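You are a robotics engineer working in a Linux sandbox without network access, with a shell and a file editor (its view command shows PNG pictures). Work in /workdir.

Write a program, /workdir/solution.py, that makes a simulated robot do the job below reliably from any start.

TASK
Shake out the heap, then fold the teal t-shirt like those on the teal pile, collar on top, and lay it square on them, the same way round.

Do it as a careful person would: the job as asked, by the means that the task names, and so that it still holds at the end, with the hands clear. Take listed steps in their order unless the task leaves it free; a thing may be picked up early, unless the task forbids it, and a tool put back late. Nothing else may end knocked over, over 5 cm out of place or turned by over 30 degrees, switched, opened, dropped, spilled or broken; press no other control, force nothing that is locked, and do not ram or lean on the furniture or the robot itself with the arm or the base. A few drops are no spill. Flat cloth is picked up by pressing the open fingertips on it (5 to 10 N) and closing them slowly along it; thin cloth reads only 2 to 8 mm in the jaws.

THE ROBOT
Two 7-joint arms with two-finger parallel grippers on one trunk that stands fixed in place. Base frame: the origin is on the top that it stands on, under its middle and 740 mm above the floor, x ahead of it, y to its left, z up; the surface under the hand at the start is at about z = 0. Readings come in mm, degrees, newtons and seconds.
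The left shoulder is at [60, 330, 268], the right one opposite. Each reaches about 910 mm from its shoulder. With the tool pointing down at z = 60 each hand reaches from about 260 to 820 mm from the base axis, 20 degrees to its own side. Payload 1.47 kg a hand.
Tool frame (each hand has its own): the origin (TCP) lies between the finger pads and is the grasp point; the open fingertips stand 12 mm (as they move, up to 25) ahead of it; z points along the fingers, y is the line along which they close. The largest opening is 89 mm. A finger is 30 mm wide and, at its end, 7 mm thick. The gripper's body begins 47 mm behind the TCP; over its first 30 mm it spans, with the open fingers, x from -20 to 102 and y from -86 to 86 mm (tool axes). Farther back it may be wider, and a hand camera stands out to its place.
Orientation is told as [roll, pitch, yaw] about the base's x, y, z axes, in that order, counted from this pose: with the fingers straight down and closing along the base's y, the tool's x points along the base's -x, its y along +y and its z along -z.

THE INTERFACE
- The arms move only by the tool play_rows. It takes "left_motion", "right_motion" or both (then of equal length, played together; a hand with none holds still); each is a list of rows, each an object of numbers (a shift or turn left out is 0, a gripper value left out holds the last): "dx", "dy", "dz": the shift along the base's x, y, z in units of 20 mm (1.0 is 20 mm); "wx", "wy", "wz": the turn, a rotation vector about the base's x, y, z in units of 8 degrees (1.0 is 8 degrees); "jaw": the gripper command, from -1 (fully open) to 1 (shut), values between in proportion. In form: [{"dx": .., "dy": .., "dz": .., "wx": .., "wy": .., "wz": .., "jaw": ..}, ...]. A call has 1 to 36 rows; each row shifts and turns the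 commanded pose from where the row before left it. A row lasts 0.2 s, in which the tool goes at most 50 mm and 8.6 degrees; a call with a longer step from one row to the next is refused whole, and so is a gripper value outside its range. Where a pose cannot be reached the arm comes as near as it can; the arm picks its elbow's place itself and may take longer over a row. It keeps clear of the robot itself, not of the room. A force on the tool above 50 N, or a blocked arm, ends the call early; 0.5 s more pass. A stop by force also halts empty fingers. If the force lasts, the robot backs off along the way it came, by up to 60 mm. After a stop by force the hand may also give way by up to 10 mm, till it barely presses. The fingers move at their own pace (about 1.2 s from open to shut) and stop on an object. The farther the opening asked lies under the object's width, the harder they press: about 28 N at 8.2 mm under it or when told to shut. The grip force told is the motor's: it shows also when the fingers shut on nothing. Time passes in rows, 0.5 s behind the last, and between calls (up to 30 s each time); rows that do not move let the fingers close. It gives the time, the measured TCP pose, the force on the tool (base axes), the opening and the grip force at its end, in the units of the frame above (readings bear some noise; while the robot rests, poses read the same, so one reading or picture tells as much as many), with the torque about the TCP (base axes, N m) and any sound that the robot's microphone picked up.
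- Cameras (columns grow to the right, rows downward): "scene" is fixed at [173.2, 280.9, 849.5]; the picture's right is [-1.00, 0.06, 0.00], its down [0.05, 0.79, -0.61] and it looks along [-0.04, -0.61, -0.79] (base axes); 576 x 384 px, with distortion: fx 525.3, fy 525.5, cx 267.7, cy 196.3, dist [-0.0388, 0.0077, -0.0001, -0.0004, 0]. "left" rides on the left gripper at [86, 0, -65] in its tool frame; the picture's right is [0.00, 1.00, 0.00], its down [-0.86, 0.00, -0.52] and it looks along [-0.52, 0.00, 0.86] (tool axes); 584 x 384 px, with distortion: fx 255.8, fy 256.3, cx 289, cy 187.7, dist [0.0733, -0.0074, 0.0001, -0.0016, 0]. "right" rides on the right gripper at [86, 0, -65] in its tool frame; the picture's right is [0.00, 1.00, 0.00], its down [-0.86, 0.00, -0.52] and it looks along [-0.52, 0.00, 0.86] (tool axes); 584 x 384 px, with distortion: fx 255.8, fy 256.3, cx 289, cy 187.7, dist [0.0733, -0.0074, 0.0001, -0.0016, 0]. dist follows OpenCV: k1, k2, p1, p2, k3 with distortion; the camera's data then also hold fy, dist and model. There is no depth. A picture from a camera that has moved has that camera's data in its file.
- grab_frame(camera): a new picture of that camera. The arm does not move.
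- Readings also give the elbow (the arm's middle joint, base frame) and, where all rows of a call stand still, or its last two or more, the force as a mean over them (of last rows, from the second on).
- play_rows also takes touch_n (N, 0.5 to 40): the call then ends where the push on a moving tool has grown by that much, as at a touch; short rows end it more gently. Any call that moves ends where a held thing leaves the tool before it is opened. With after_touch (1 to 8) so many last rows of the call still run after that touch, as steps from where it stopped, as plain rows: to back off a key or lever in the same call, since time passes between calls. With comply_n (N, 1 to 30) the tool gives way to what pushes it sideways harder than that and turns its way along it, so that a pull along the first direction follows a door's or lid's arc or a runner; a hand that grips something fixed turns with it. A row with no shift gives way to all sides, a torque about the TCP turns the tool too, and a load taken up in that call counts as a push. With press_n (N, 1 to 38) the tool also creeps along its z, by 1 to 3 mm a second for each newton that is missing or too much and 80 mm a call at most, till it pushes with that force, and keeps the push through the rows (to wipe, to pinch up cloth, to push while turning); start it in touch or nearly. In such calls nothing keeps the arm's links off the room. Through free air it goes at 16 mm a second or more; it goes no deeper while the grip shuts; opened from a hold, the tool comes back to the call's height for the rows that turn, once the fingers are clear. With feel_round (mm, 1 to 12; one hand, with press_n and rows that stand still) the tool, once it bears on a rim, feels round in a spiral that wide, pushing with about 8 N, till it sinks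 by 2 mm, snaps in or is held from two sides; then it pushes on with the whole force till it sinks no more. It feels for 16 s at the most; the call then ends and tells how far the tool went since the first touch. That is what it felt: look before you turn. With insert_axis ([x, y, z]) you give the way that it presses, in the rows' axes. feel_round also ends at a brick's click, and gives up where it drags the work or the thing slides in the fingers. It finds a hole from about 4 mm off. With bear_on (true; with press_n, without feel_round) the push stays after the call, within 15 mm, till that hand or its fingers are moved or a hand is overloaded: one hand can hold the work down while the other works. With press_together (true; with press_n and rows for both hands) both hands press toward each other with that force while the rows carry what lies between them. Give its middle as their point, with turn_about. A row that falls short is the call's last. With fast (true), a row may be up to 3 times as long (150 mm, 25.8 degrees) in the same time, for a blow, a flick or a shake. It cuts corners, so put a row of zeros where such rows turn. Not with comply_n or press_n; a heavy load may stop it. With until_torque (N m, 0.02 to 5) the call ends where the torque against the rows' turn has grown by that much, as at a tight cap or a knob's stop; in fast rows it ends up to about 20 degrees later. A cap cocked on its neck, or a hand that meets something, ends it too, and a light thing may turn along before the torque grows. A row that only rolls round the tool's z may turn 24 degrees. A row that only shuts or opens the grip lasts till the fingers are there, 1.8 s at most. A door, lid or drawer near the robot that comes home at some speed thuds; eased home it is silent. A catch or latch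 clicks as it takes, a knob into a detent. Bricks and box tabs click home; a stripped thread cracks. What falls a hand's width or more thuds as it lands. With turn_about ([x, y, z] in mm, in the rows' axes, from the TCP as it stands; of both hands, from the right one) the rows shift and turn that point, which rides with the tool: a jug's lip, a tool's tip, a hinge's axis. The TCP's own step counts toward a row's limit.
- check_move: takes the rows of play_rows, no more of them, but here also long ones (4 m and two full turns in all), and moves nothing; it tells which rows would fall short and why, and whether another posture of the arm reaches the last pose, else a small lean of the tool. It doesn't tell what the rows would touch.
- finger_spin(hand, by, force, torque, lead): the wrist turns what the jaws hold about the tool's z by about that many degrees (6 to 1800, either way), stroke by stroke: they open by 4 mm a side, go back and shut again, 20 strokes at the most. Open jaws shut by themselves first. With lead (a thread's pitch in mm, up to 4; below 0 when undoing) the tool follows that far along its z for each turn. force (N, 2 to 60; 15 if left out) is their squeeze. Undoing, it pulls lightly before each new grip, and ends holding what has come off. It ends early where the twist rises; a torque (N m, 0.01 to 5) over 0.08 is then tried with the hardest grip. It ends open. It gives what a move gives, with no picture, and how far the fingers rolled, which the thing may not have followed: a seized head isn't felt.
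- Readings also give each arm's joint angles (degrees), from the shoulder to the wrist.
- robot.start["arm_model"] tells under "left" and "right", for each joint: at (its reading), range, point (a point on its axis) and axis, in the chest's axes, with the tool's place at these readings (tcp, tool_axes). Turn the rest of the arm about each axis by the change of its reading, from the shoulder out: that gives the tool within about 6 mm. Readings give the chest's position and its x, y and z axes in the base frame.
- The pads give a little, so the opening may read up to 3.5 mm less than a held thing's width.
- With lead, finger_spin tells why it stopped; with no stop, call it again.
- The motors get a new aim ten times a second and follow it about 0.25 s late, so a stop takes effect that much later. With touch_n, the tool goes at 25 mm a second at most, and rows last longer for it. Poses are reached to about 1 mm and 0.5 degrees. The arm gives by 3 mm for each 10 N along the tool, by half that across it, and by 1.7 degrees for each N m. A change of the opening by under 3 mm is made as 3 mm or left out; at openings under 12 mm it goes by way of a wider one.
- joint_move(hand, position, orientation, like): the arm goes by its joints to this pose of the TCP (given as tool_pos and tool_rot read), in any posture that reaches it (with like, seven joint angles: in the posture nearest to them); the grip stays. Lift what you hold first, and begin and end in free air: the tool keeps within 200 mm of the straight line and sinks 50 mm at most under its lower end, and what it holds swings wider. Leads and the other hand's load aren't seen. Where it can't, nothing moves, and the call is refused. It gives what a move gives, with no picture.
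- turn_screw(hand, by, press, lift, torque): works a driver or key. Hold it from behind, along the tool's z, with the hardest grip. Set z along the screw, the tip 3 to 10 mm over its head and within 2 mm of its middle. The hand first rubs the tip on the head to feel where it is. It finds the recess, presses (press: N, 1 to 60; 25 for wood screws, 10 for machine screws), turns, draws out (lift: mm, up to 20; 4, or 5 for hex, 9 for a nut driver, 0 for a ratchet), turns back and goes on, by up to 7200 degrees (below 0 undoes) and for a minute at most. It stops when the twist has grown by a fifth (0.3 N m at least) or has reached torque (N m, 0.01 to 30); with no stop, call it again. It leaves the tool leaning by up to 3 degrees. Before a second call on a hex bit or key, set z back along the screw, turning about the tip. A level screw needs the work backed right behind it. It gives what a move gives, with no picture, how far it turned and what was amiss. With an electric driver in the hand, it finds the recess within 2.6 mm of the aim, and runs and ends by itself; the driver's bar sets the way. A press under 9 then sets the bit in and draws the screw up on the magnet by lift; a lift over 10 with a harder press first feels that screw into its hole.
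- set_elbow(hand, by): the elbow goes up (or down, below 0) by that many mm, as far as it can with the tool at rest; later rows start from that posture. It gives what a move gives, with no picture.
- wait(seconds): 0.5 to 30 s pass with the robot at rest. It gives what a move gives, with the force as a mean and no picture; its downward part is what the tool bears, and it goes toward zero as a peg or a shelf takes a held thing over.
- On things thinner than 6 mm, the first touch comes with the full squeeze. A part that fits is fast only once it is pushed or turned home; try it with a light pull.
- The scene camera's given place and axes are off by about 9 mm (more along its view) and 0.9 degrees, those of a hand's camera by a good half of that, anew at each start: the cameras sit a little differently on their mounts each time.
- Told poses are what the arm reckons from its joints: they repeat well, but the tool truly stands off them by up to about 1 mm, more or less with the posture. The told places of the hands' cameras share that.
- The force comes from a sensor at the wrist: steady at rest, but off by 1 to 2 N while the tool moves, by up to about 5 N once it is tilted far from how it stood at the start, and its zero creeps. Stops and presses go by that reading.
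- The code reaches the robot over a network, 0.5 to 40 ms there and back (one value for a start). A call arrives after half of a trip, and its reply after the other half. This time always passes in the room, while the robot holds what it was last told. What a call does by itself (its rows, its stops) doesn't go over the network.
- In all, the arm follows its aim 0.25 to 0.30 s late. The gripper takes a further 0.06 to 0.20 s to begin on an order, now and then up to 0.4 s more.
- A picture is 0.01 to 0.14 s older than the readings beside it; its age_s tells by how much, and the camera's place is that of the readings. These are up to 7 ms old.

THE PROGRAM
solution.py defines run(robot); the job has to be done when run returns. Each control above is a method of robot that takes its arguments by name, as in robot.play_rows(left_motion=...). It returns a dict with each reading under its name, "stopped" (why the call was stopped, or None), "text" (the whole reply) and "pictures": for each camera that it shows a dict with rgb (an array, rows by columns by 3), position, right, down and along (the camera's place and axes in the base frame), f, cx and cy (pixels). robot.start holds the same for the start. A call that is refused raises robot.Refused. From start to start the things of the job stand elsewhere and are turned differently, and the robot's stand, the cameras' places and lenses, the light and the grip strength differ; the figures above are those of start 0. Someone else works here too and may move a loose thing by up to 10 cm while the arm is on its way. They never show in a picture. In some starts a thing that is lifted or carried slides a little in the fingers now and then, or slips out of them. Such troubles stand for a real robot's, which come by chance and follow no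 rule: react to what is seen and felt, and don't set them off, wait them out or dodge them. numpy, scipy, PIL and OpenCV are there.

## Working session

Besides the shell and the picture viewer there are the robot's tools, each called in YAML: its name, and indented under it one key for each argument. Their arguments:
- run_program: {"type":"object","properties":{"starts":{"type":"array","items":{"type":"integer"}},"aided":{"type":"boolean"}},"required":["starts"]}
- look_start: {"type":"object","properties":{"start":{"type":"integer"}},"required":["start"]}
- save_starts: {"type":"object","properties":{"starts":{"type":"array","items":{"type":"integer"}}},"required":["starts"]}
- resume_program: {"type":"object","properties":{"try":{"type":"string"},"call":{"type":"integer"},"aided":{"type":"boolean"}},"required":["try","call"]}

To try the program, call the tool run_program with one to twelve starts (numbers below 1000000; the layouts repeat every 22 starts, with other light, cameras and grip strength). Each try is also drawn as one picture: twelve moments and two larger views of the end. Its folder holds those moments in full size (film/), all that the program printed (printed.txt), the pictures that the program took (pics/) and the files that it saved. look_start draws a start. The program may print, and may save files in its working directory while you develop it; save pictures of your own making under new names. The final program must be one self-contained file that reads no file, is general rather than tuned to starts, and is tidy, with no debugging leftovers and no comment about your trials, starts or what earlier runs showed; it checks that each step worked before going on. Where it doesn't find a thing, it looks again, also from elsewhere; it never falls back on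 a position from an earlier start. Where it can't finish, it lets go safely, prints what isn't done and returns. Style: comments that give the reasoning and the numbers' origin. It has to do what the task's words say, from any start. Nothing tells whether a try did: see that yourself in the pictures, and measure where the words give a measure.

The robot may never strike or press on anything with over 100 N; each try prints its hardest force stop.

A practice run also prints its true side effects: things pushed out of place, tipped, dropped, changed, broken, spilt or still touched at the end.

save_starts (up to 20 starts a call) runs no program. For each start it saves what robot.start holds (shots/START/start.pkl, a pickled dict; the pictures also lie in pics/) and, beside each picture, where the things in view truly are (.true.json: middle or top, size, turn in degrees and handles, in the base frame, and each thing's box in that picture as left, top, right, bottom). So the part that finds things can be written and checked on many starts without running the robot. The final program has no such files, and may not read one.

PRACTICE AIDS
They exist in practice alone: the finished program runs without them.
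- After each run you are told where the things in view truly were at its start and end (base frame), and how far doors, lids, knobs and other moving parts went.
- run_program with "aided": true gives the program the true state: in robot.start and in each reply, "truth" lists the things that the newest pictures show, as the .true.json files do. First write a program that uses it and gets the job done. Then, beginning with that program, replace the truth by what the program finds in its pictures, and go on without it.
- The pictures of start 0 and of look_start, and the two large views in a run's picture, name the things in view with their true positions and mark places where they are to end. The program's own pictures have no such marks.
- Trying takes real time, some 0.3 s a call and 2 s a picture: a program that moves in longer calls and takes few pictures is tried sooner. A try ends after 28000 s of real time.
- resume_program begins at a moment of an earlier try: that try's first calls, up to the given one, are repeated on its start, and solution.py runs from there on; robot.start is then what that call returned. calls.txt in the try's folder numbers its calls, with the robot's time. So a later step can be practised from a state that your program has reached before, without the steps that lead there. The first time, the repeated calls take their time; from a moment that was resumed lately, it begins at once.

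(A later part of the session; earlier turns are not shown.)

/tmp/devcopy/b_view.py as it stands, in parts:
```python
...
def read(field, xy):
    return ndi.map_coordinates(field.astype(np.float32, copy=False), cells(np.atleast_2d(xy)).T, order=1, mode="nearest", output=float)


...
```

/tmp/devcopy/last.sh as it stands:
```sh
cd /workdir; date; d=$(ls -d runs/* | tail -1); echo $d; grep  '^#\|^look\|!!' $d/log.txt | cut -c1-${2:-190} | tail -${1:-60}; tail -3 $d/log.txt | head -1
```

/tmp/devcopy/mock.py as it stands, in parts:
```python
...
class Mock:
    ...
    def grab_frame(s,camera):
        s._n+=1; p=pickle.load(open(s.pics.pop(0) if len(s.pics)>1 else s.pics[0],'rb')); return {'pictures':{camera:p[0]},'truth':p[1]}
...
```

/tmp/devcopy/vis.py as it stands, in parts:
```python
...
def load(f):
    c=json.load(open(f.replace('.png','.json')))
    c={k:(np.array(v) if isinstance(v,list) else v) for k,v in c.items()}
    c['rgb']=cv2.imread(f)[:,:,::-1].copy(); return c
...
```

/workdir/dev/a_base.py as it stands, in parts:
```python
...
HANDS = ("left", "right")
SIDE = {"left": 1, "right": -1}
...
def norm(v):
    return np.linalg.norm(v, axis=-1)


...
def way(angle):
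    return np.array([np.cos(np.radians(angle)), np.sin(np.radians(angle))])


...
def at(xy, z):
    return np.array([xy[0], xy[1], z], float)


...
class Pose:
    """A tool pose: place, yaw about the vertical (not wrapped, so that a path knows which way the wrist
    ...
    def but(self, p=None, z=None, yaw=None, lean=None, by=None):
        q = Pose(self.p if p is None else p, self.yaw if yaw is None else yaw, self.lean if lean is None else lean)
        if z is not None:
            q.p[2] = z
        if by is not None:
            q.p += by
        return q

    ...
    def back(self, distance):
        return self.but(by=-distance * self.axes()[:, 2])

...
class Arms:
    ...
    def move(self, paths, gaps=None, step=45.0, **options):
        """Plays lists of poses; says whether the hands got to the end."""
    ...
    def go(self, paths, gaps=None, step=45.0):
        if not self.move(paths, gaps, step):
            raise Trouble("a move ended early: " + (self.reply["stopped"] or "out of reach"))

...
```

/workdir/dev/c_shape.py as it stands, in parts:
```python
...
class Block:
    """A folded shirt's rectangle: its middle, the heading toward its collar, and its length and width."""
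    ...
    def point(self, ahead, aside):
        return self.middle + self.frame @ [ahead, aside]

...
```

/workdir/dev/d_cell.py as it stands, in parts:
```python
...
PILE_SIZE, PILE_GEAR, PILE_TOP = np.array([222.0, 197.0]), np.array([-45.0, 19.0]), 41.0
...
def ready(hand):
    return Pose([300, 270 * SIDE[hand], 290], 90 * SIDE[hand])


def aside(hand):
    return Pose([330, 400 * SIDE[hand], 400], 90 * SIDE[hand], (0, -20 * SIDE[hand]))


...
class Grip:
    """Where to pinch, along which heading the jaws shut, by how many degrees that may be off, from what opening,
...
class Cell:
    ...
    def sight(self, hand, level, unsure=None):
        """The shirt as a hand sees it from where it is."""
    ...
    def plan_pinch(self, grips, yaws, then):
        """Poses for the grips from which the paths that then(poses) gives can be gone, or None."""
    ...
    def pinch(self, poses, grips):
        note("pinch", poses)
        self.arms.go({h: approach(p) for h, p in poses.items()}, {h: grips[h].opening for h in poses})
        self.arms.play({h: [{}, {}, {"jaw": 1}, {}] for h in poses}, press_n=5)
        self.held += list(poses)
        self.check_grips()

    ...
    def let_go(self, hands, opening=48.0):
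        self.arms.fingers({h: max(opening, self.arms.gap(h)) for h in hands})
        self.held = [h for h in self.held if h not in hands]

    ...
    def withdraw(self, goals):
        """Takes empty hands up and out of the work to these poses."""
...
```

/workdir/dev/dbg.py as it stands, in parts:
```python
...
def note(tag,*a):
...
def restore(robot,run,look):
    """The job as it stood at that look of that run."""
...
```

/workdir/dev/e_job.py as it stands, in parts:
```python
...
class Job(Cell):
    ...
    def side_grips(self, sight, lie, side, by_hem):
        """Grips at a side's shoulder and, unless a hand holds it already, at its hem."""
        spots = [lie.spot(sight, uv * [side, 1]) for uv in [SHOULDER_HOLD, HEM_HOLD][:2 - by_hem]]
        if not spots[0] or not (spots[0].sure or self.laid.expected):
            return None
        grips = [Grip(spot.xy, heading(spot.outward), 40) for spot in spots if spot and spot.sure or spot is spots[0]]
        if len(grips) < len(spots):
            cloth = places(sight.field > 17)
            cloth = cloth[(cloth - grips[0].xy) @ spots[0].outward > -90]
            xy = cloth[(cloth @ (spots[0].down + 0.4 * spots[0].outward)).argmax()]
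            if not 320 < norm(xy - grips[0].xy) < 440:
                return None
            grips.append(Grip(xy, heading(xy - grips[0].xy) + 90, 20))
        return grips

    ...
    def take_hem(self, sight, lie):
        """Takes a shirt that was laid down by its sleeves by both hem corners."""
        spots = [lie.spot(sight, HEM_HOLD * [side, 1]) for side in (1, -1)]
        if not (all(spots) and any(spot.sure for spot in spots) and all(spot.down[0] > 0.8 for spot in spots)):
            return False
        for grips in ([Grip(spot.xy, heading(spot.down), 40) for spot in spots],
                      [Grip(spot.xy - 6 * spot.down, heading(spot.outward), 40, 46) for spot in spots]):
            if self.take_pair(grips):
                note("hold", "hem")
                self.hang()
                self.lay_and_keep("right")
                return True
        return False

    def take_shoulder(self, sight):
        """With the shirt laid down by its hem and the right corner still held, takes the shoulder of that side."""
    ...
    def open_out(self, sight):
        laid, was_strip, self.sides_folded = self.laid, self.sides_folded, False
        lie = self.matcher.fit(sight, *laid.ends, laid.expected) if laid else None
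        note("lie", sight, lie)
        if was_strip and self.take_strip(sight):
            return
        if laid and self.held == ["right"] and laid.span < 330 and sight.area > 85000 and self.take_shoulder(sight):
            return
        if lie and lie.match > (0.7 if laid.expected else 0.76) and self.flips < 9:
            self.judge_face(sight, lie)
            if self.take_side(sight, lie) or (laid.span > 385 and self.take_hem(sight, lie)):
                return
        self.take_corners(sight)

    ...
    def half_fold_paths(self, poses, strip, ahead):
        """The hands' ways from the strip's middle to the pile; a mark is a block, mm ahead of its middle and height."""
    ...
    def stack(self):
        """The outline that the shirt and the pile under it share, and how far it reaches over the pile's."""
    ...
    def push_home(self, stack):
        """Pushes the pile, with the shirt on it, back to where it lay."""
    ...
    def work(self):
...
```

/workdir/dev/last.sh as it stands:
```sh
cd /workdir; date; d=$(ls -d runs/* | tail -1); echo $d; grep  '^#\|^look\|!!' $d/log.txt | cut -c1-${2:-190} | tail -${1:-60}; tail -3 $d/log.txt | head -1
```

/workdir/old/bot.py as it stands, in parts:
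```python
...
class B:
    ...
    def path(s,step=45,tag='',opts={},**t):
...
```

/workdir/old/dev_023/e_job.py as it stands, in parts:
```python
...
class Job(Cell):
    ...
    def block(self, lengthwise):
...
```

```bash
cd /workdir/dev; python - <<'E'
s=open('e_job.py').read()
s=s.replace("if not 320 < norm(xy - grips[0].xy) < 440:","if not 280 < norm(xy - grips[0].xy) < 440:")
s=s.replace("""laid.span < 330 and sight.area > 85000 and self.take_shoulder(sight):""","""laid.span < 330 and sight.area > 85000 and self.flips < 3 and self.take_shoulder(sight):""")
s=s.replace("""                note("hold", "hem")
""","""                note("hold", "hem")
                self.flips = 0
""")
open('e_job.py','w').write(s)
E
OLD=1 python t_open.py 025 0,18 2>&1 | cut -c1-200
cat > /workdir/solution.py <<'E'
import sys; sys.path.insert(0,'/workdir/dev')
import dbg, e_job
from e_job import *
def run(robot):
    job=dbg.restore(robot,'025_start15',20)
    e_job.ROUNDS=2; e_job.LENIENT=1.6
    try:
        job.push_home(job.work())
    except Trouble as why:
        note('end',why)
    note('scene',robot)
E
grep -n '^look\|^#' /workdir/runs/025_start15/log.txt | tail -22 | cut -c1-200; sed -n 150,158p /workdir/runs/025_start15/calls.txt | cut -c1-150
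```

```text
0 14 span 394 area 42 print 0 m 0.54 was [] now [] [{'l': [275, -64]}]
0 16 span 462 area 114 print 0 m 0.92 was [] now [] [{'l': [473, 123]}]
0 17 span 493 area 115 print 432 m 0.9 was [] now [('hem',)] [{'r': [448, -142], 'l': [442, 144]}]
0 18 span 292 area 112 print 0 m 0.77 was ['shoulder'] now [('shoulder',)] [{'l': [414, -92]}]
0 19 span 349 area 102 print 5088 m 0.77 was [] now [('side', 2)] [{'l': [324, 202], 'r': [318, -90]}]
0 20 span 509 area 51 print 0 m 0.51 was [] now [] [{'l': [337, -109]}]
0 22 span 430 area 109 print 3060 m 0.88 was ['hem'] now [('hem',)] [{'r': [432, -75], 'l': [312, 196]}]
0 23 span 318 area 125 print 0 m 0.85 was ['shoulder'] now [('shoulder',)] [{'l': [402, -115]}]
18 14 span 446 area 91 print 0 m 0.78 was [] now [] [{'r': [483, -107]}]
18 15 span 478 area 97 print 0 m 0.78 was [] now [('hem',)] [{'r': [482, -94], 'l': [430, 134]}]
18 16 span 371 area 102 print 0 m 0.81 was [] now [] [{'r': [457, 164]}]
18 17 span 316 area 123 print 6116 m 0.85 was ['shoulder'] now [('shoulder',)] [{'l': [414, -128]}]
18 18 span 338 area 105 print 0 m 0.81 was [] now [('side', 2)] [{'l': [364, 176], 'r': [396, -140]}]
18 20 span 479 area 61 print 0 m 0.67 was [] now [] [{'l': [405, -53]}]
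18 22 span 453 area 92 print 4544 m 0.79 was [] now [] [{'l': [494, 94]}]
18 23 span 465 area 121 print 0 m 0.94 was [] now [('hem',)] [{'r': [475, -171], 'l': [490, 127]}]
464:# tows [(4, -90), (4, -90), (5, -90), (5, -90), (5, -90)]
465:# hold tow -90 [[302.0, -134.0], [261.0, -269.0], [245.0, -354.0], [240.0, -440.0], [226.0, -580.0]] [-16. -16. -13.  -9.  -7.]
466:# pinch {'right': <[ 302. -134.   31.] -196 [-0.  0.]>}
485:look 24 c192 [[360, -417, 15], [303, -552, 49], [283, -479, 50], [293, -464, 51]] neck [345.0, -526.0, 43.0] 0.27
486:look 25 c193 [[360, -417, 15], [303, -552, 49], [283, -479, 50], [293, -464, 51]] neck [345.0, -526.0, 43.0] 0.27
487:# on pile <[ 234. -505.] -7.0 [230. 227.]> <[ 229. -536.] -4.7 [220. 195.]> [ 1.6 31.8] -2.24 36.33
488:# hold tow -90.65 [[221.0, -597.0], [221.0, -602.0], [220.0, -606.0], [219.0, -611.0], [219.0, -615.0]] [-7. -7. -7. -7. -7.]
489:# pinch {'right': <[ 221. -597.   72.] -187 [-0.  0.]>}
508:look 26 c201 [[350, -446, 22], [301, -591, 48], [278, -518, 50], [288, -501, 49]] neck [340.0, -565.0, 43.0] 0.28
509:look 27 c202 [[350, -446, 22], [301, -591, 48], [278, -518, 50], [288, -501, 49]] neck [340.0, -565.0, 43.0] 0.28
510:# on pile <[ 231. -545.] -4.3 [230. 227.]> <[ 232. -525.] -0.7 [220. 195.]> [ -1.  -19.4] -3.55 26.55
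511:# hold tow 90.53 [[237.0, -452.0], [237.0, -450.0], [237.0, -449.0], [237.0, -448.0], [237.0, -446.0]] [-4. -4. -4. -4. -4.]
512:# pinch {'right': <[ 237. -452.   72.] -184 [-0.  0.]>}
531:look 28 c210 [[357, -427, 12], [306, -581, 47], [280, -501, 47], [291, -477, 50]] neck [342.0, -536.0, 43.0] 0.29
532:look 29 c211 [[357, -427, 12], [306, -581, 47], [280, -501, 47], [291, -477, 50]] neck [342.0, -536.0, 43.0] 0.29
533:# on pile <[ 232. -518.] -5.7 [230. 227.]> <[ 229. -562.] -3.4 [220. 195.]> [-0.3 44.2] -2.25 48.75
534:# hold tow -87.35 [[227.0, -611.0], [226.0, -619.0], [226.0, -626.0], [226.0, -634.0], [225.0, -641.0]] [-6. -6. -6. -6. -6.]
535:# pinch {'right': <[ 227. -611.   72.] -186 [-0.  0.]>}
560:look 30 c222 [[350, -471, 40], [304, -642, 46], [274, -560, 47], [287, -534, 48]] neck [337.0, -596.0, 43.0] 0.29
561:# towel [384.9 442.6] [452.5 -12.2]
580:look 31 c230 [[350, -471, 40], [304, -642, 46], [274, -560, 47], [287, -534, 48]] neck [337.0, -596.0, 43.0] 0.29
581:# towel [434.8   2.3] [452.5 -12.2]
150 288.8 s play_rows
151 288.8 s check_move
152 292.3 s play_rows
153 293.6 s joint_move
154 293.6 s grab_frame
155 293.9 s check_move
156 297.1 s play_rows
157 300.4 s play_rows
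158 303.8 s play_rows
```

resume_program:
  try: "025_start15"
  call: 154
  aided: true

```text
start 15: the program ran to its end; ended at 403 s after 47 calls; force stops 0; side effects: tee pile was pushed out of place; bed towel was pushed out of place; picture: runs/037_start15/film.png
truly, at the start (base frame, mm): teal t-shirt middle [220.0, -152.0, 35.0], its own corners (two of the hem, then the upper outer ends) [[245.0, -213.0, 1.0], [197.0, -162.0, 1.0], [230.0, -45.0, 1.0], [259.0, -128.0, 1.0]], the middle of its top edge [241.0, -137.0, 77.0], 17% lying open; towel middle [437.0, -28.0, 27.0], its own corners [[377.0, -28.0, 1.0], [439.0, -98.0, 19.0], [374.0, -50.0, 50.0], [443.0, 95.0, 1.0]], 22% lying open; folded teal t-shirt middle [235.0, -498.0, 31.0], turned -93.0 degrees; folded teal t-shirt middle [244.0, -498.0, 10.0], turned -96.0 degrees; winder leaflet middle [635.0, -243.0, 133.0], turned -90.0 degrees; box leaflet middle [635.0, 207.0, 133.0], turned -90.0 degrees
truly, at the end (base frame, mm): teal t-shirt middle [241.0, -542.0, 53.0], its own corners (two of the hem, then the upper outer ends) [[298.0, -429.0, 33.0], [360.0, -518.0, 39.0], [249.0, -480.0, 71.0], [224.0, -524.0, 50.0]], the middle of its top edge [335.0, -472.0, 38.0], 28% lying open; folded teal t-shirt middle [227.0, -563.0, 31.0], turned -53.0 degrees; folded teal t-shirt middle [238.0, -549.0, 10.0], turned -56.0 degrees; towel middle [384.0, 448.0, 20.0], its own corners [[303.0, 498.0, 1.0], [375.0, 365.0, 6.0], [336.0, 418.0, 43.0], [407.0, 561.0, 1.0]], 25% lying open
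```

```bash
cd /workdir; bash dev/last.sh 80 220
```

```text
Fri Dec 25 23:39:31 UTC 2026
runs/037_start15
look 20 c2 [[202, -231, 8], [368, -230, 2], [469, 126, 5], [297, 147, 10]] neck [215.0, 241.0, 3.0] 0.69
# lie area 119 print 1828.0 [181.5  72.7 144.9  26.2  -0.3] 0.974 [[58, 0], [92, 468]]
# spot [-110.   42.] [322. 198.] [-1.7  1.1  0.4] 0.97
# spot [-97. 448.] [ 319.7 -206.5] [ 0.2 -1.4 -0.6] 1.0
# pinch {'left': <[322. 200.  31.] 90 [0. 0.]>, 'right': <[ 320. -207.   31.] -90 [-0. -0.]>}
# hold fold
look 21 c14 [[298, -125, 2], [390, -124, 11], [299, 255, 18], [318, 194, 1]] neck [345.0, 340.0, 7.0] 0.52
# block <[352. 103.] 90.0 [464. 197.]> fill 0.99 out 11 gear [ 87.4 -10.6] [ 5  7 65 19  9 56]
# lie area 90 print 6204.0
look 22 c18 [[298, -125, 2], [390, -124, 11], [299, 255, 18], [318, 194, 1]] neck [345.0, 340.0, 7.0] 0.52
# pile <[ 236. -500.] -5.2 [222. 197.]> 0.92
look 23 c25 [[298, -125, 2], [390, -124, 11], [299, 255, 18], [318, 194, 1]] neck [345.0, 340.0, 7.0] 0.52
# pile <[ 354. -260.] 90.0 [222. 197.]> 0.92
# hold half
# pinch {'left': <[274. 112.  31.] 180 [-0.  0.]>, 'right': <[431. 112.  34.] -180 [-12.  -0.]>}
look 24 c39 [[282, -154, 30], [390, -155, 33], [295, -222, 71], [318, -267, 50]] neck [338.0, -148.0, 35.0] 0.28
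# stack <[ 347. -275.] 90.0 [245. 208.]> fill 0.98 out 12 gear [-24.6  -9.5] <[ 354. -260.] 90.0 [222. 197.]> 28.83
look 25 c40 [[282, -154, 30], [390, -155, 33], [295, -222, 71], [318, -267, 50]] neck [338.0, -148.0, 35.0] 0.28
# push <[ 354. -260.] 90.0 [222. 197.]> <[ 245. -500.] -5.2 [222. 197.]> -45.0
look 26 c46 [[298, -429, 33], [360, -518, 39], [249, -480, 71], [224, -524, 50]] neck [335.0, -472.0, 38.0] 0.28
# stack <[ 239. -551.] 37.3 [244. 209.]> fill 0.98 out 8 gear [-30.2  -8.6] <[ 245. -500.] -5.2 [222. 197.]> 99.19
# home <[ 255. -548.] 37.3 [222. 197.]> <[ 236. -500.] -5.2 [222. 197.]>
# end the pile isn't back in its place
look 27 c47 [[298, -429, 33], [360, -518, 39], [249, -480, 71], [224, -524, 50]] neck [335.0, -472.0, 38.0] 0.28
# home <[ 255. -548.] 37.3 [222. 197.]> <[ 236. -500.] -5.2 [222. 197.]>
```

View /workdir/runs/037_start15/film.png

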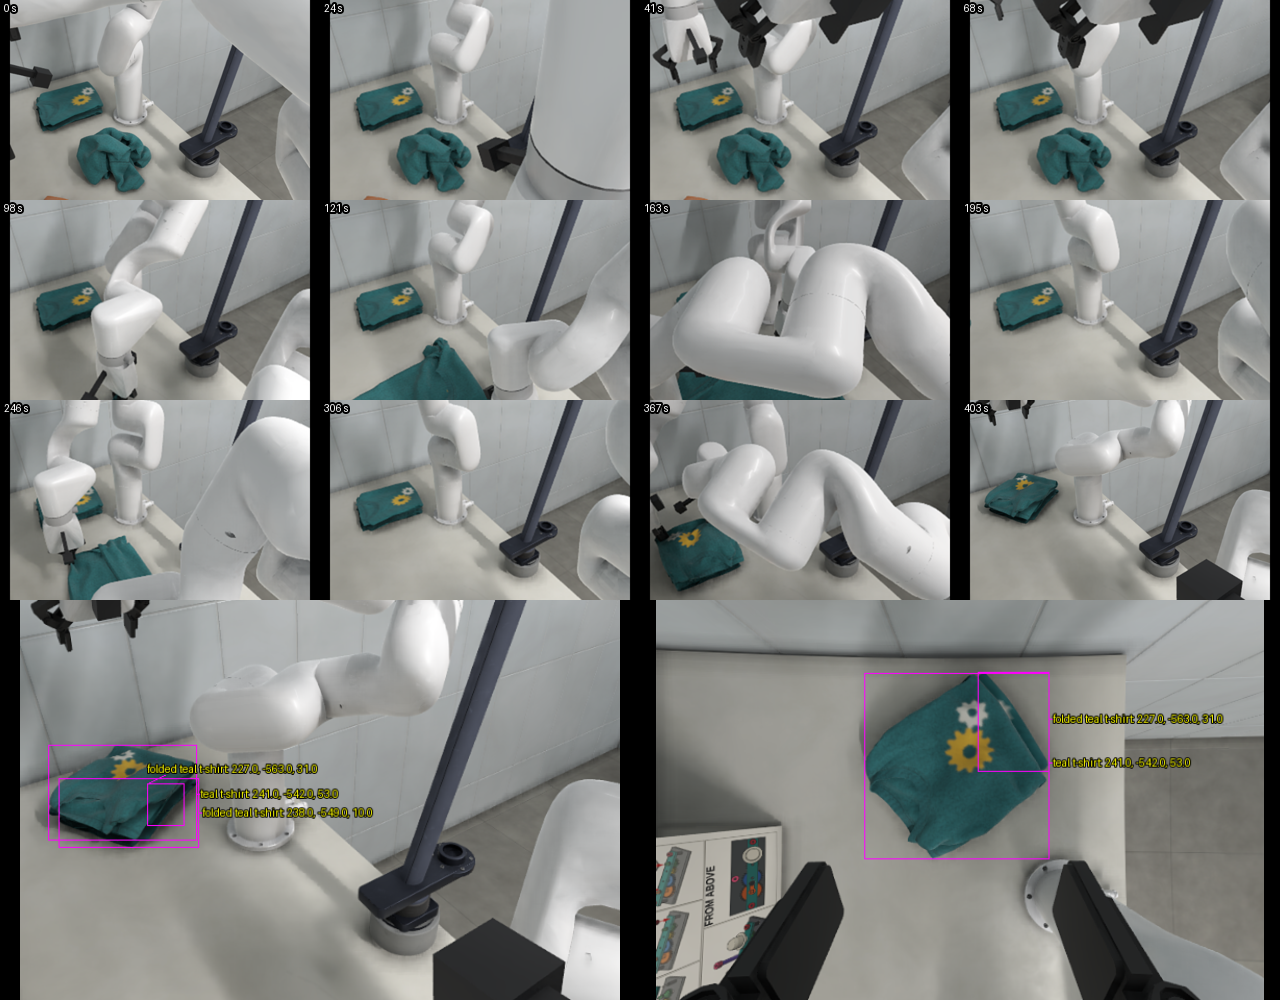

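```bash
cd /workdir; python dev/top.py 037:15:21,24,26 -c 3; grep -A14 '# hold half' runs/037_start15/log.txt | cut -c1-170; grep -A40 '# push' runs/037_start15/log.txt | cut -c1-170 | head -30
```

```text
# hold half
# pinch {'left': <[274. 112.  31.] 180 [-0.  0.]>, 'right': <[431. 112.  34.] -180 [-12.  -0.]>}
[1095|357.3|c30] play 15 {}
     l <[274. 113.  30.] 180 [0. 0.]> F [0.3, -0.2, 0.5] gap 50.0 0.3 [-13, -10, 64, 162, 22, 24, 30]
     r <[431. 113.  29.] -180 [-12.   0.]> F [-0.4, 0.7, 0.1] gap 50.0 0.1 [24, 45, 29, 91, -13, 57, 54]
[1114|360.8|c31] play 4 {'press_n': 5}
     l <[274. 112.  29.] 180 [ 0. -0.]> F [1.4, -0.2, 5.0] gap 4.4 28.0 [-14, -9, 64, 162, 21, 23, 31]
     r <[431. 114.  29.] -180 [-12.   1.]> F [-1.1, -0.6, 6.8] gap 6.0 16.7 [24, 45, 29, 92, -13, 56, 55]
[1159|367.0|c32] play 28 {}
     l <[ 273. -347.   80.] 180 [  5. -18.]> F [0.7, 0.2, 0.9] gap 4.0 27.9 [42, 54, 42, 82, -47, 42, 98]
     r <[ 432. -355.   78.] -180 [-12.  -0.]> F [-0.7, 0.9, 2.4] gap 5.6 28.1 [-18, 5, 14, 137, -3, 51, -1]
[1167|368.1|c33] play 1 {}
     l <[ 272. -347.   80.] 180 [  5. -18.]> F [0.1, -1.1, 1.3] gap 30.0 0.1 [42, 53, 42, 82, -47, 42, 98]
     r <[ 432. -355.   77.] -180 [-12.  -0.]> F [-0.6, 0.1, 0.4] gap 29.6 0.1 [-18, 5, 14, 137, -3, 51, -1]
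[1172|370.0|c34] play 6 {}
# push <[ 354. -260.] 90.0 [222. 197.]> <[ 245. -500.] -5.2 [222. 197.]> -45.0
[1182|386.3|c41] play 29 {}
     l <[330. 400. 400.] 90 [ -0. -20.]> F [0.2, -0.1, 0.4] gap 88.8 0.1 [-30, -30, 0, 117, 17, 103, -118]
     r <[398. -92.  17.] -270 [ -0. -20.]> F [-1.6, -0.7, 6.0] gap 89.2 0.4 [-77, -43, 118, 127, 30, 50, 110]
[1226|394.0|c42] play 36 {}
     l <[330. 400. 400.] 90 [ -0. -20.]> F [0.2, -0.2, 0.1] gap 88.8 0.1 [-30, -30, 0, 117, 17, 103, -118]
     r <[ 447. -412.   16.] -315 [-14. -13.]> F [0.8, 2.6, 3.7] gap 89.2 1.2 [-118, -45, 113, 131, 36, 50, 104]
[1253|398.4|c43] play 19 {}
     l <[330. 400. 400.] 90 [ -0. -20.]> F [0.1, -0.1, 0.2] gap 88.8 0.1 [-30, -30, 0, 117, 17, 103, -118]
     r <[ 370. -558.   17.] -365 [-19.   2.]> F [1.9, 1.1, 3.3] gap 89.2 1.2 [-144, -52, 110, 127, 45, 63, 120]
[1259|400.1|c44] play 6 {}
     l <[330. 400. 400.] 90 [ -0. -20.]> F [0.3, 0.0, 0.3] gap 88.8 0.1 [-30, -30, 0, 117, 17, 103, -118]
     r <[ 389. -560.  216.] -365 [-19.   2.]> F [-0.5, 0.3, 0.7] gap 88.8 0.1 [-132, -42, 84, 114, 27, 87, 126]
[1261|403.3|c45] play 13 {}
     l <[330. 400. 400.] 90 [ -0. -20.]> F [0.2, -0.1, 0.3] gap 88.8 0.1 [-30, -30, 0, 117, 17, 103, -118]
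     r <[ 243. -461.  375.] -270 [ -0. -31.]> F [-0.5, 0.3, 0.5] gap 88.8 0.1 [-60, -72, 25, 144, 4, 83, 43]
look 26 c46 [[298, -429, 33], [360, -518, 39], [249, -480, 71], [224, -524, 50]] neck [335.0, -472.0, 38.0] 0.28
# stack <[ 239. -551.] 37.3 [244. 209.]> fill 0.98 out 8 gear [-30.2  -8.6] <[ 245. -500.] -5.2 [222. 197.]> 99.19
# home <[ 255. -548.] 37.3 [222. 197.]> <[ 236. -500.] -5.2 [222. 197.]>
# end the pile isn't back in its place
look 27 c47 [[298, -429, 33], [360, -518, 39], [249, -480, 71], [224, -524, 50]] neck [335.0, -472.0, 38.0] 0.28
```

View /workdir/pics/a.png

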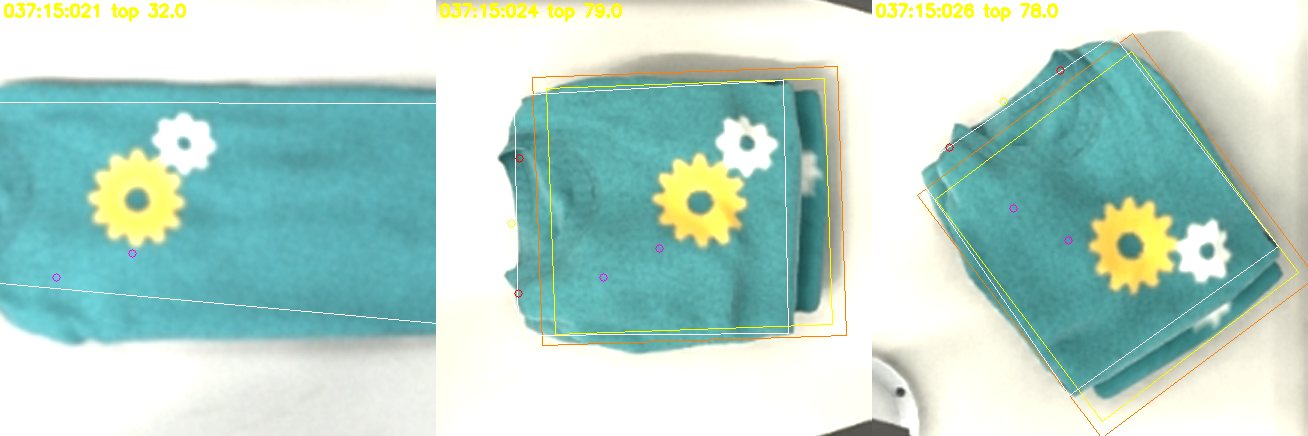

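```bash
cd /workdir; cat > dev/tr.py <<'E'
import sys,glob,pickle,numpy as np
for a in sys.argv[1:]:
    r,sts,vs=a.split(':')
    for st in sts.split(','):
        for v in vs.split(','):
            fs=sorted(glob.glob(f'/workdir/runs/{r}_start{st}/v*.pkl')); v=int(v)
            f=fs[v] if v<0 else f'/workdir/runs/{r}_start{st}/v{v:03d}.pkl'
            c,t,m=pickle.load(open(f,'rb'))
            print(st,f[-7:-4])
            for q in t or []:
                if 'teal' in q['name']: print('   ',{k:v for k,v in q.items() if k in('name','centre','yaw','size','corners','top_z','neck')})
E
python dev/tr.py 037:15:22,23,24,26; grep -B1 -A22 'look 22' runs/037_start15/log.txt | cut -c1-170
```

```text
15 022
    {'name': 'teal t-shirt', 'centre': [346.0, 125.0, 9.0], 'corners': [[298.0, 354.0, 6.0], [255.0, -132.0, 3.0], [438.0, -129.0, 22.0], [439.0, 326.0, 13.0]], 'top_z': 32.0, 'neck': [345.0, 340.0, 7.0]}
    {'name': 'folded teal t-shirt', 'centre': [235.0, -498.0, 31.0], 'size': [215.0, 244.0, 21.0], 'yaw': -93.0}
    {'name': 'folded teal t-shirt', 'centre': [244.0, -498.0, 10.0], 'size': [215.0, 244.0, 21.0], 'yaw': -96.0}
15 023
    {'name': 'teal t-shirt', 'centre': [346.0, 125.0, 9.0], 'corners': [[298.0, 354.0, 6.0], [255.0, -132.0, 3.0], [438.0, -129.0, 22.0], [439.0, 326.0, 13.0]], 'top_z': 32.0, 'neck': [345.0, 340.0, 7.0]}
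    {'name': 'folded teal t-shirt', 'centre': [353.0, -260.0, 31.0], 'size': [215.0, 244.0, 21.0], 'yaw': 2.0}
    {'name': 'folded teal t-shirt', 'centre': [347.0, -251.0, 10.0], 'size': [215.0, 244.0, 21.0], 'yaw': -1.0}
15 024
    {'name': 'teal t-shirt', 'centre': [342.0, -263.0, 53.0], 'corners': [[249.0, -154.0, 26.0], [250.0, -370.0, 53.0], [453.0, -366.0, 54.0], [441.0, -151.0, 35.0]], 'top_z': 79.0, 'neck': [338.0, -148.0, 35.0]}
    {'name': 'folded teal t-shirt', 'centre': [352.0, -291.0, 31.0], 'size': [215.0, 244.0, 21.0], 'yaw': 2.0}
    {'name': 'folded teal t-shirt', 'centre': [347.0, -273.0, 10.0], 'size': [215.0, 244.0, 21.0], 'yaw': -1.0}
15 026
    {'name': 'teal t-shirt', 'centre': [241.0, -542.0, 53.0], 'corners': [[100.0, -525.0, 53.0], [219.0, -692.0, 54.0], [388.0, -560.0, 35.0], [280.0, -401.0, 31.0]], 'top_z': 78.0, 'neck': [335.0, -472.0, 38.0]}
    {'name': 'folded teal t-shirt', 'centre': [227.0, -563.0, 31.0], 'size': [215.0, 244.0, 21.0], 'yaw': -53.0}
    {'name': 'folded teal t-shirt', 'centre': [238.0, -549.0, 10.0], 'size': [215.0, 244.0, 21.0], 'yaw': -56.0}
     r <[ 236. -460.  381.] -270 [  0. -31.]> F [0.2, 0.6, 0.5] gap 88.8 0.1 [-54, -71, 22, 144, -1, 84, 47]
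look 22 c18 [[298, -125, 2], [390, -124, 11], [299, 255, 18], [318, 194, 1]] neck [345.0, 340.0, 7.0] 0.52
# pile <[ 236. -500.] -5.2 [222. 197.]> 0.92
[1073|335.8|c19] play 17 {}
     l <[329. 400. 401.] 90 [  0. -20.]> F [0.2, -0.1, 0.2] gap 88.8 0.0 [-18, -31, -8, 117, 14, 102, -113]
     r <[ 266. -539.   56.] -185 [-0.  0.]> F [-0.7, 0.5, 0.4] gap 88.8 0.0 [-29, -14, -19, 164, -9, 30, -34]
[1075|338.0|c20] play 8 {'press_n': 11}
     l <[329. 400. 401.] 90 [  0. -20.]> F [0.2, -0.2, 0.3] gap 88.8 0.0 [-18, -31, -8, 117, 14, 102, -113]
     r <[ 267. -539.   48.] -185 [ 0. -0.]> F [-3.3, 0.7, 10.6] gap 89.2 0.4 [-28, -12, -19, 164, -8, 27, -34]
[1083|345.7|c21] play 36 {}
     l <[329. 400. 401.] 90 [  0. -20.]> F [0.0, -0.2, 0.3] gap 88.8 0.1 [-18, -31, -8, 117, 14, 102, -113]
     r <[ 389. -260.   48.] -90 [ 0. -0.]> F [-0.3, -3.8, 9.5] gap 89.6 0.6 [6, -4, 6, 156, 1, 27, -78]
[1086|347.1|c22] play 4 {}
     l <[329. 400. 401.] 90 [  0. -20.]> F [0.3, -0.2, 0.4] gap 88.8 0.0 [-18, -31, -8, 117, 14, 102, -113]
     r <[ 389. -222.   48.] -90 [ 0. -0.]> F [-0.5, -4.3, 9.5] gap 89.6 1.3 [9, -2, 9, 154, 1, 27, -72]
[1088|348.4|c23] play 4 {}
     l <[329. 400. 401.] 90 [  0. -20.]> F [0.1, -0.4, 0.3] gap 88.8 0.1 [-18, -31, -8, 117, 14, 102, -113]
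     r <[ 387. -221.  216.] -90 [0. 0.]> F [-0.5, 0.7, 0.4] gap 88.8 0.2 [10, -24, 7, 142, 3, 62, -75]
[1089|350.0|c24] play 5 {}
     l <[329. 400. 401.] 90 [  0. -20.]> F [0.3, -0.3, 0.2] gap 88.8 0.1 [-18, -31, -8, 117, 14, 102, -113]
     r <[ 352. -295.  376.] -90 [ 0. 31.]> F [-0.4, -0.3, 0.8] gap 88.8 0.0 [10, -36, -19, 128, 19, 90, -96]
look 23 c25 [[298, -125, 2], [390, -124, 11], [299, 255, 18], [318, 194, 1]] neck [345.0, 340.0, 7.0] 0.52
# pile <[ 354. -260.] 90.0 [222. 197.]> 0.92
[1090|352.2|c27] play 7 {}
```

```bash
cd /workdir; grep -n 'def ' dev/old/dev_033/e_job.py | tail -22; for r in 026 027 028 029 030 031 032 033; do for d in runs/${r}_*; do echo $d; grep '^#' $d/log.txt | grep -i 'push\|drag\|home\|pile\|stack' | cut -c1-150 | tail -7; done; done; grep '^\[' runs/037_start15/log.txt | cut -c1-60 | head -24
```

```text
216:    def fold_grips(self, sight, lie, side):
230:    def take_side(self, sight, lie):
257:    def take_hem(self, sight, lie):
271:    def take_shoulder(self, sight):
285:    def take_strip(self, sight, points):
297:    def take_corners(self, sight):
302:        def ranked(reach):
340:    def open_out(self, sight):
355:    def fold_sides(self, points):
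366:    def neat_strip(self, sight):
376:    def half_fold_paths(self, poses, strip, ahead):
394:    def fold_onto_pile(self, strip):
409:    def leave_pile(self, pose):
413:    def drag_pile(self, stops):
423:    def push_pile(self, goal, side):
430:        def pose(block, off):
440:    def bend(self):
445:    def fetch_pile(self, strip):
453:    def on_pile(self):
464:    def deliver(self, strip):
476:    def work(self):
493:def run(robot):
runs/026_start0
# pile <[  91. -527.] 5.5 [226. 196.]> fill 0.99 out 5 gear [-49.4  19.3] 0.89
runs/026_start1
# pile <[ 247. -538.] -6.0 [223. 200.]> fill 0.99 out 4 gear [-44.9  18.1] 0.93
runs/026_start10
# pile <[ 112. -551.] -28.5 [227. 203.]> fill 0.99 out 5 gear [-48.6  15.1] 0.89
runs/026_start13
# pile <[ 106. -545.] 31.5 [225. 196.]> fill 0.99 out 4 gear [-48.9  20. ] 0.89
runs/026_start17
# pile <[ 181. -574.] -26.5 [224. 202.]> fill 0.99 out 3 gear [-46.2  16.8] 0.92
runs/026_start18
# pile <[ 237. -542.] -32.5 [223. 200.]> fill 0.99 out 4 gear [-45.   17.3] 0.93
runs/026_start19
# pile <[  74. -550.] 3.0 [228. 198.]> fill 0.99 out 4 gear [-50.2  17.8] 0.88
runs/026_start2
# pile <[  96. -530.] 1.0 [228. 198.]> fill 0.98 out 4 gear [-49.6  18.3] 0.88
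runs/026_start21
# pile <[ 286. -466.] 18.5 [220. 198.]> fill 0.99 out 6 gear [-43.4  18.1] 0.92
runs/026_start3
# pile <[ 176. -564.] 23.5 [224. 197.]> fill 0.99 out 4 gear [-46.7  18.6] 0.92
runs/026_start4
# pile <[ 176. -565.] -28.0 [222. 199.]> fill 0.99 out 4 gear [-45.7  16.7] 0.92
runs/026_start6
# pile <[  97. -570.] 8.5 [227. 197.]> fill 0.98 out 4 gear [-49.8  17.9] 0.89
runs/027_start0
# pile <[ 100. -527.] 3.0 [223. 195.]> fill 0.98 out 5 gear [-49.5  17. ] 0.88
runs/027_start1
# pile <[ 243. -535.] -6.0 [222. 199.]> fill 0.99 out 4 gear [-44.5  17.5] 0.93
runs/027_start10
# pile <[ 115. -547.] -26.5 [226. 201.]> fill 0.99 out 5 gear [-47.8  17.8] 0.9
runs/027_start13
# pile <[ 109. -543.] 31.0 [224. 196.]> fill 0.99 out 5 gear [-48.9  19.1] 0.89
runs/027_start18
# pile <[ 238. -544.] -33.0 [214. 191.]> fill 0.99 out 4 gear [-43.1  16.3] 0.84
runs/027_start21
# pile <[ 294. -468.] 20.5 [216. 193.]> fill 0.99 out 4 gear [-42.2  19.4] 0.87
runs/027_start22
# pile <[  90. -531.] 5.5 [219. 189.]> fill 0.98 out 4 gear [-48.3  19. ] 0.84
runs/027_start23
# pile <[ 254. -539.] -7.0 [218. 195.]> fill 0.99 out 5 gear [-44.  17.] 0.91
runs/027_start32
# pile <[ 112. -554.] -28.0 [224. 200.]> fill 0.99 out 4 gear [-47.9  16.1] 0.91
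runs/027_start40
# pile <[ 237. -547.] -33.0 [221. 198.]> fill 0.99 out 5 gear [-44.6  17. ] 0.92
runs/027_start43
# pile <[ 279. -466.] 19.5 [220. 198.]> fill 0.99 out 5 gear [-43.1  18.8] 0.92
runs/027_start5
# pile <[ 275. -430.] 24.0 [215. 193.]> fill 0.99 out 4 gear [-41.8  20.1] 0.86
runs/028_start21
runs/029_start21
# pile <[ 287. -465.] 17.5 [220. 198.]> fill 0.99 out 6 gear [-44.4  16.6] 0.92
# pile <[ 302. -200.] 0.0 [219. 206.]> fill 0.98 out 13 gear [-45.2  12.7] 0.89
# on pile <[ 315. -207.] 2.9 [233. 214.]> <[ 297. -208.] -0.1 [219. 206.]> [18.4  0.2] 3.03
# on pile <[ 325. -308.] 19.4 [233. 214.]> <[ 265. -465.] 13.5 [220. 198.]> [ 95.  138.7] 5.93 <[ 287. -465.] 17.5 [220. 198.]> fill 0.99 out 6 gear [
runs/030_start21
# pile <[ 287. -466.] 18.5 [220. 198.]> fill 0.99 out 5 gear [-44.4  18.1] 0.93
# pile <[ 303. -171.] -1.0 [220. 199.]> fill 0.99 out 6 gear [-44.7  16.1] 0.92
# trouble the arms can't carry the folded shirt to the pile
runs/031_start5
# pile <[ 280. -422.] 24.0 [220. 196.]> fill 0.99 out 4 gear [-43.4  19.5] 0.91
# pile <[ 298. -153.] -2.5 [219. 211.]> fill 0.96 out 7 gear [-44.9   9.1] 0.87
# trouble the arms can't carry the folded shirt to the pile
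runs/032_start21
# pile <[ 288. -466.] 21.0 [221. 198.]> fill 0.99 out 4 gear [-43.4  20.3] 0.92
# pile <[ 300. -161.] -2.0 [221. 205.]> fill 0.97 out 13 gear [-44.8  14. ] 0.89
# on pile <[ 275. -159.] 2.4 [227. 201.]> <[ 293. -166.] -4.8 [221. 205.]> [-18.9   6.1] 7.21
# push <[ 300. -161.] -2.0 [221. 205.]> fill 0.97 out 13 gear [-44.8  14. ] <[ 300. -456.] 19.3 [222. 197.]> 90 -6.62
# on pile <[ 273. -458.] 20.3 [227. 201.]> <[ 292. -462.] 12.3 [222. 197.]> [-17.7   8.5] 7.95 <[ 288. -466.] 21.0 [221. 198.]> fill 0.99 out 4 gear [
runs/033_start21
# pile <[ 288. -465.] 19.0 [221. 198.]> fill 0.99 out 5 gear [-44.2  18.2] 0.92
# pile <[ 325. -366.] -3.5 [220. 210.]> fill 0.97 out 7 gear [-45.6   9.1] 0.85
# on pile <[ 334. -350.] -4.0 [232. 205.]> <[ 334. -370.] -9.0 [220. 210.]> [-3. 20.] 5.03
# push <[ 325. -366.] -3.5 [220. 210.]> fill 0.97 out 7 gear [-45.6   9.1] <[ 288. -460.] 19.0 [222. 197.]> 90 -26.85
# on pile <[ 307. -417.] 18.8 [232. 205.]> <[ 309. -451.] 4.7 [222. 197.]> [ 0.8 34. ] 14.14 <[ 288. -465.] 19.0 [221. 198.]> fill 0.99 out 5 gear [-4
# push <[ 309. -451.] 4.7 [222. 197.]> <[ 288. -465.] 19.0 [221. 198.]> fill 0.99 out 5 gear [-44.2  18.2] 0 45.0
# on pile <[ 278. -420.] 15.7 [232. 205.]> <[ 286. -449.] 9.9 [221. 198.]> [-2.5 29.6] 5.86 <[ 288. -465.] 19.0 [221. 198.]> fill 0.99 out 5 gear [-44
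[969|299.1|c4] play 12 {}
[985|302.8|c5] play 4 {'press_n': 5}
[1002|306.2|c6] play 14 {}
[1008|307.5|c7] play 21 {'touch_n': 1.5}
[1011|308.3|c8] play 1 {}
[1024|311.3|c9] play 7 {'fast': True}
[1055|318.0|c10] play 31 {}
[1060|319.4|c11] play 1 {}
[1066|323.7|c13] play 15 {}
[1068|326.0|c16] play 8 {}
[1070|331.8|c17] play 26 {}
[1073|335.8|c19] play 17 {}
[1075|338.0|c20] play 8 {'press_n': 11}
[1083|345.7|c21] play 36 {}
[1086|347.1|c22] play 4 {}
[1088|348.4|c23] play 4 {}
[1089|350.0|c24] play 5 {}
[1090|352.2|c27] play 7 {}
[1091|353.5|c28] swing [ 14. -47.  -0. 145.   0.  82. -76.]
[1095|357.3|c30] play 15 {}
[1114|360.8|c31] play 4 {'press_n': 5}
[1159|367.0|c32] play 28 {}
[1167|368.1|c33] play 1 {}
[1172|370.0|c34] play 6 {}
```

```bash
cd /workdir; tail -42 runs/029_start21/log.txt | grep -v '^     l' | cut -c1-170; python dev/tr.py 029:21:-3,-2,-1 | cut -c1-200
```

```text
     r <[377. 130.  34.] -187 [-12.   2.]> F [0.5, 0.1, 7.3] gap 44.5 1.0 [26, 40, 31, 100, -12, 51, 66]
[184|233.3|c29] play 4 {'press_n': 5}
     r <[378. 131.  37.] -187 [-12.   1.]> F [-1.2, 0.8, 5.8] gap 10.4 25.8 [26, 40, 31, 99, -12, 52, 66]
[259|241.1|c30] play 36 {}
     r <[ 290. -273.  177.] -270 [-22.  12.]> F [-0.2, 1.1, 0.0] gap 9.2 23.0 [-18, -26, 18, 148, 19, 81, 79]
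[279|242.9|c31] play 6 {}
     r <[ 380. -272.   79.] -270 [-22.  12.]> F [-2.3, 0.4, 4.2] gap 9.5 23.9 [-19, 4, 21, 138, 13, 60, 84]
[296|244.7|c32] play 1 {}
     r <[ 380. -272.   78.] -270 [-23.  12.]> F [-0.2, 0.9, 0.6] gap 43.6 0.0 [-19, 5, 21, 138, 13, 60, 84]
[307|250.9|c34] play 28 {}
     r <[ 300. -271.  288.] -90 [-0. -0.]> F [0.5, 0.1, 0.1] gap 88.7 0.1 [11, -47, 2, 145, 1, 82, -78]
[309|252.2|c35] play 4 {}
     r <[ 302. -241.  378.] -90 [ 0. 31.]> F [0.5, 1.1, -0.9] gap 88.7 0.0 [14, -48, -14, 136, 20, 89, -86]
look 20 c36 [[240, -328, 14], [363, -292, 43], [341, -179, 51], [333, -268, 58]] neck [374.0, -185.0, 43.0] 0.23
look 21 c37 [[240, -328, 14], [363, -292, 43], [341, -179, 51], [333, -268, 58]] neck [374.0, -185.0, 43.0] 0.23
# union <[ 297. -213.] 1.5 [220. 209.]> fill 0.97 out 11 gear [-21.   28.3]
# on pile <[ 315. -207.] 2.9 [233. 214.]> <[ 297. -208.] -0.1 [219. 206.]> [18.4  0.2] 3.03
[316|256.7|c38] play 17 {}
     r <[ 337. -236.   68.] -180 [-0. -0.]> F [-0.3, 0.0, 1.6] gap 88.7 0.4 [-14, -19, 37, 163, 21, 34, 4]
[339|258.9|c39] play 8 {'press_n': 11}
     r <[ 338. -236.   63.] -180 [ 0. -1.]> F [-2.0, -2.6, 10.7] gap 89.6 1.0 [-15, -18, 38, 164, 20, 32, 5]
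[392|264.9|c40] play 27 {}
     r <[ 330. -487.   59.] -162 [-0.  1.]> F [0.2, 0.2, 0.0] gap 88.7 0.1 [-35, -10, 5, 160, 3, 30, -50]
[394|266.2|c41] play 4 {}
     r <[ 329. -487.  216.] -162 [-0.  1.]> F [0.3, 0.4, 0.5] gap 88.7 0.0 [-36, -30, 5, 147, 3, 64, -51]
[397|269.6|c42] play 14 {}
     r <[ 287. -424.  376.] -270 [  1. -30.]> F [-0.8, -0.9, 0.4] gap 88.7 0.1 [-62, -71, 33, 139, 10, 85, 47]
look 22 c43 [[214, -315, 2], [372, -366, 14], [343, -317, 36], [302, -383, 28]] neck [392.0, -340.0, 2.0] 0.2
look 23 c44 [[214, -315, 2], [372, -366, 14], [343, -317, 36], [302, -383, 28]] neck [392.0, -340.0, 2.0] 0.2
# union <[ 296. -270.] -5.0 [216. 263.]> fill 0.96 out 15 gear [-26.1  10.5]
# on pile <[ 325. -308.] 19.4 [233. 214.]> <[ 265. -465.] 13.5 [220. 198.]> [ 95.  138.7] 5.93 <[ 287. -465.] 17.5 [220. 198.]> fill 0.99 out 6 gear [-44.4  16.6]
21 021
    {'name': 'teal t-shirt', 'centre': [286.0, -230.0, 64.0], 'corners': [[195.0, -139.0, 56.0], [228.0, -339.0, 37.0], [386.0, -307.0, 54.0], [380.0, -95.0, 43.0]], 'top_z': 129.0, 'neck': [374.0, -1
    {'name': 'folded teal t-shirt', 'centre': [301.0, -204.0, 31.0], 'size': [215.0, 244.0, 21.0], 'yaw': -86.0}
    {'name': 'folded teal t-shirt', 'centre': [312.0, -198.0, 10.0], 'size': [215.0, 244.0, 21.0], 'yaw': -89.0}
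21 022
    {'name': 'teal t-shirt', 'centre': [283.0, -323.0, 44.0], 'corners': [[174.0, -370.0, 40.0], [384.0, -413.0, 1.0], [422.0, -277.0, 52.0], [247.0, -219.0, 72.0]], 'top_z': 94.0, 'neck': [392.0, -34
    {'name': 'folded teal t-shirt', 'centre': [301.0, -205.0, 31.0], 'size': [215.0, 244.0, 21.0], 'yaw': -86.0}
    {'name': 'folded teal t-shirt', 'centre': [312.0, -198.0, 10.0], 'size': [215.0, 244.0, 21.0], 'yaw': -89.0}
21 023
    {'name': 'teal t-shirt', 'centre': [283.0, -323.0, 44.0], 'corners': [[174.0, -370.0, 40.0], [384.0, -413.0, 1.0], [422.0, -277.0, 52.0], [247.0, -219.0, 72.0]], 'top_z': 94.0, 'neck': [392.0, -34
    {'name': 'folded teal t-shirt', 'centre': [301.0, -205.0, 31.0], 'size': [215.0, 244.0, 21.0], 'yaw': -86.0}
    {'name': 'folded teal t-shirt', 'centre': [312.0, -198.0, 10.0], 'size': [215.0, 244.0, 21.0], 'yaw': -89.0}
```

```bash
cd /workdir; cat > solution.py <<'E'
import sys; sys.path.insert(0,'/workdir/dev')
import dbg, e_job
from e_job import *
def truth(robot,tag):
    r=robot.grab_frame(camera='scene'); note('look',r['pictures']['scene'],r.get('truth'),np.zeros(6))
    t=r.get('truth') or []
    pl=sorted([q for q in t if q['name'].startswith('folded')],key=lambda q:q['centre'][2])
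    if len(pl)<2:
        r=robot.grab_frame(camera='right'); note('look',r['pictures']['right'],r.get('truth'),dbg.JOB[0].mount['right'])
        t=r.get('truth') or []
        pl=sorted([q for q in t if q['name'].startswith('folded')],key=lambda q:q['centre'][2])
    note('T',tag,[(q['centre'][:2],q['yaw']+90) for q in pl])
    return Block(pl[0]['centre'][:2],pl[0]['yaw']+90,PILE_SIZE) if pl else None
def run(robot):
    job=dbg.restore(robot,'037_start15',23); arms=job.arms
    job.pile=Block([354,-260],90,PILE_SIZE)
    strip=Block([352,103],90,[464,197]); ahead=9.4; half=78.5
    grips = {h: Grip(strip.point(ahead, SIDE[h] * half), strip.heading, 0, 50) for h in HANDS}
    job.withdraw({h: ready(h) for h in HANDS})
    poses = job.plan_pinch(grips, {h: 180 * SIDE[h] for h in HANDS}, lambda p: job.half_fold_paths(p, strip, ahead))
    job.pinch(poses, grips)
    paths = job.half_fold_paths(poses, strip, ahead)
    for i,j in((0,3),(3,4),(4,5),(5,6)):
        arms.go({h:paths[h][i:j] for h in HANDS},step=20); truth(robot,f'mark {j}')
    job.let_go(HANDS, 30)
    raised = {h: arms.pose[h].back(35) for h in HANDS}
    arms.move({"left": [raised["left"], raised["left"].but(by=[0, 220, 30])], "right": [raised["right"], raised["right"].back(50)]})
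    job.withdraw({"left": aside("left"), "right": ready("right")})
    job.stack()
    b=truth(robot,'before')
    def pose(block,offset,off=0.0):
        return Pose(at(block.point(PILE_SIZE[0] / 2 + 19 + off, offset), 20), block.heading - 360, -20 * way(block.heading))
    for R,turn,offset,gap in((200,25,-48,50),(140,25,-55,40),(100,25,-60,20),(140,20,-60,20)):
        hub=b.point(0,R); stops=[Block(hub-R*way(h+90),h,PILE_SIZE) for h in np.linspace(b.heading,b.heading-turn,4)]
        arms.go({"right": [pose(b,offset,30).but(z=max(20,arms.pose['right'].p[2])), pose(b,offset,30)]}, {"right": gap})
        arms.go({"right": [pose(s,offset) for s in stops]},step=10)
        note('want',R,stops[-1])
        arms.go({"right":[pose(stops[-1],offset,30),pose(stops[-1],offset,30).but(z=120)]})
        b=truth(robot,'after') or stops[-1]
    job.pile=b
    arms.go({"right":arms.pose['right'].but(z=220)})
    job.stack()
E
```

```text
(no output)
```

resume_program:
  try: "037_start15"
  call: 25
  aided: true

```text
start 15: the program crashed; ended at 59 s after 8 calls; force stops 1, the hardest at 72 N; side effects: bed towel was pushed out of place; picture: runs/038_start15/film.png
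truly, at the start (base frame, mm): teal t-shirt middle [220.0, -152.0, 35.0], its own corners (two of the hem, then the upper outer ends) [[245.0, -213.0, 1.0], [197.0, -162.0, 1.0], [230.0, -45.0, 1.0], [259.0, -128.0, 1.0]], the middle of its top edge [241.0, -137.0, 77.0], 17% lying open; towel middle [437.0, -28.0, 27.0], its own corners [[377.0, -28.0, 1.0], [439.0, -98.0, 19.0], [374.0, -50.0, 50.0], [443.0, 95.0, 1.0]], 22% lying open; folded teal t-shirt middle [235.0, -498.0, 31.0], turned -93.0 degrees; folded teal t-shirt middle [244.0, -498.0, 10.0], turned -96.0 degrees; winder leaflet middle [635.0, -243.0, 133.0], turned -90.0 degrees; box leaflet middle [635.0, 207.0, 133.0], turned -90.0 degrees
truly, at the end (base frame, mm): teal t-shirt middle [220.0, -152.0, 35.0], its own corners (two of the hem, then the upper outer ends) [[245.0, -213.0, 1.0], [197.0, -162.0, 1.0], [230.0, -45.0, 1.0], [259.0, -128.0, 1.0]], the middle of its top edge [241.0, -137.0, 77.0], 17% lying open; box leaflet middle [635.0, 207.0, 133.0], turned -90.0 degrees; towel middle [449.0, -134.0, 17.0], its own corners [[398.0, -122.0, 1.0], [475.0, -184.0, 3.0], [398.0, -177.0, 19.0], [498.0, -10.0, 1.0]], 21% lying open; winder leaflet middle [635.0, -243.0, 133.0], turned -90.0 degrees
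Traceback (most recent call last):
  File "solution.py", line 21, in run
    job.pinch(poses, grips)
    ~~~~~~~~~^^^^^^^^^^^^^^
  File "/workdir/dev/d_cell.py", line 163, in pinch
    self.check_grips()
    ~~~~~~~~~~~~~~~~^^
  File "/workdir/dev/d_cell.py", line 168, in check_grips
    raise Trouble(f"the {empty[0]} hand holds no cloth")
a_base.Trouble: the left hand holds no cloth
```

```bash
cd /workdir; bash dev/last.sh 80 220 | grep -v '^look'
```

```text
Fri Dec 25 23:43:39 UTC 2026
runs/038_start15
  !!  ['stopped in row 7 (left hand): the force on the tool passed its limit at 72 N (the readings are from after the stop); the commanded pose is now the measured one']
# pinch {'left': <[274. 112.  31.] 180 [-0.  0.]>, 'right': <[430. 112.  34.] -180 [-12.  -0.]>}
[44|59.0|c8] play 4 {'press_n': 5}
```

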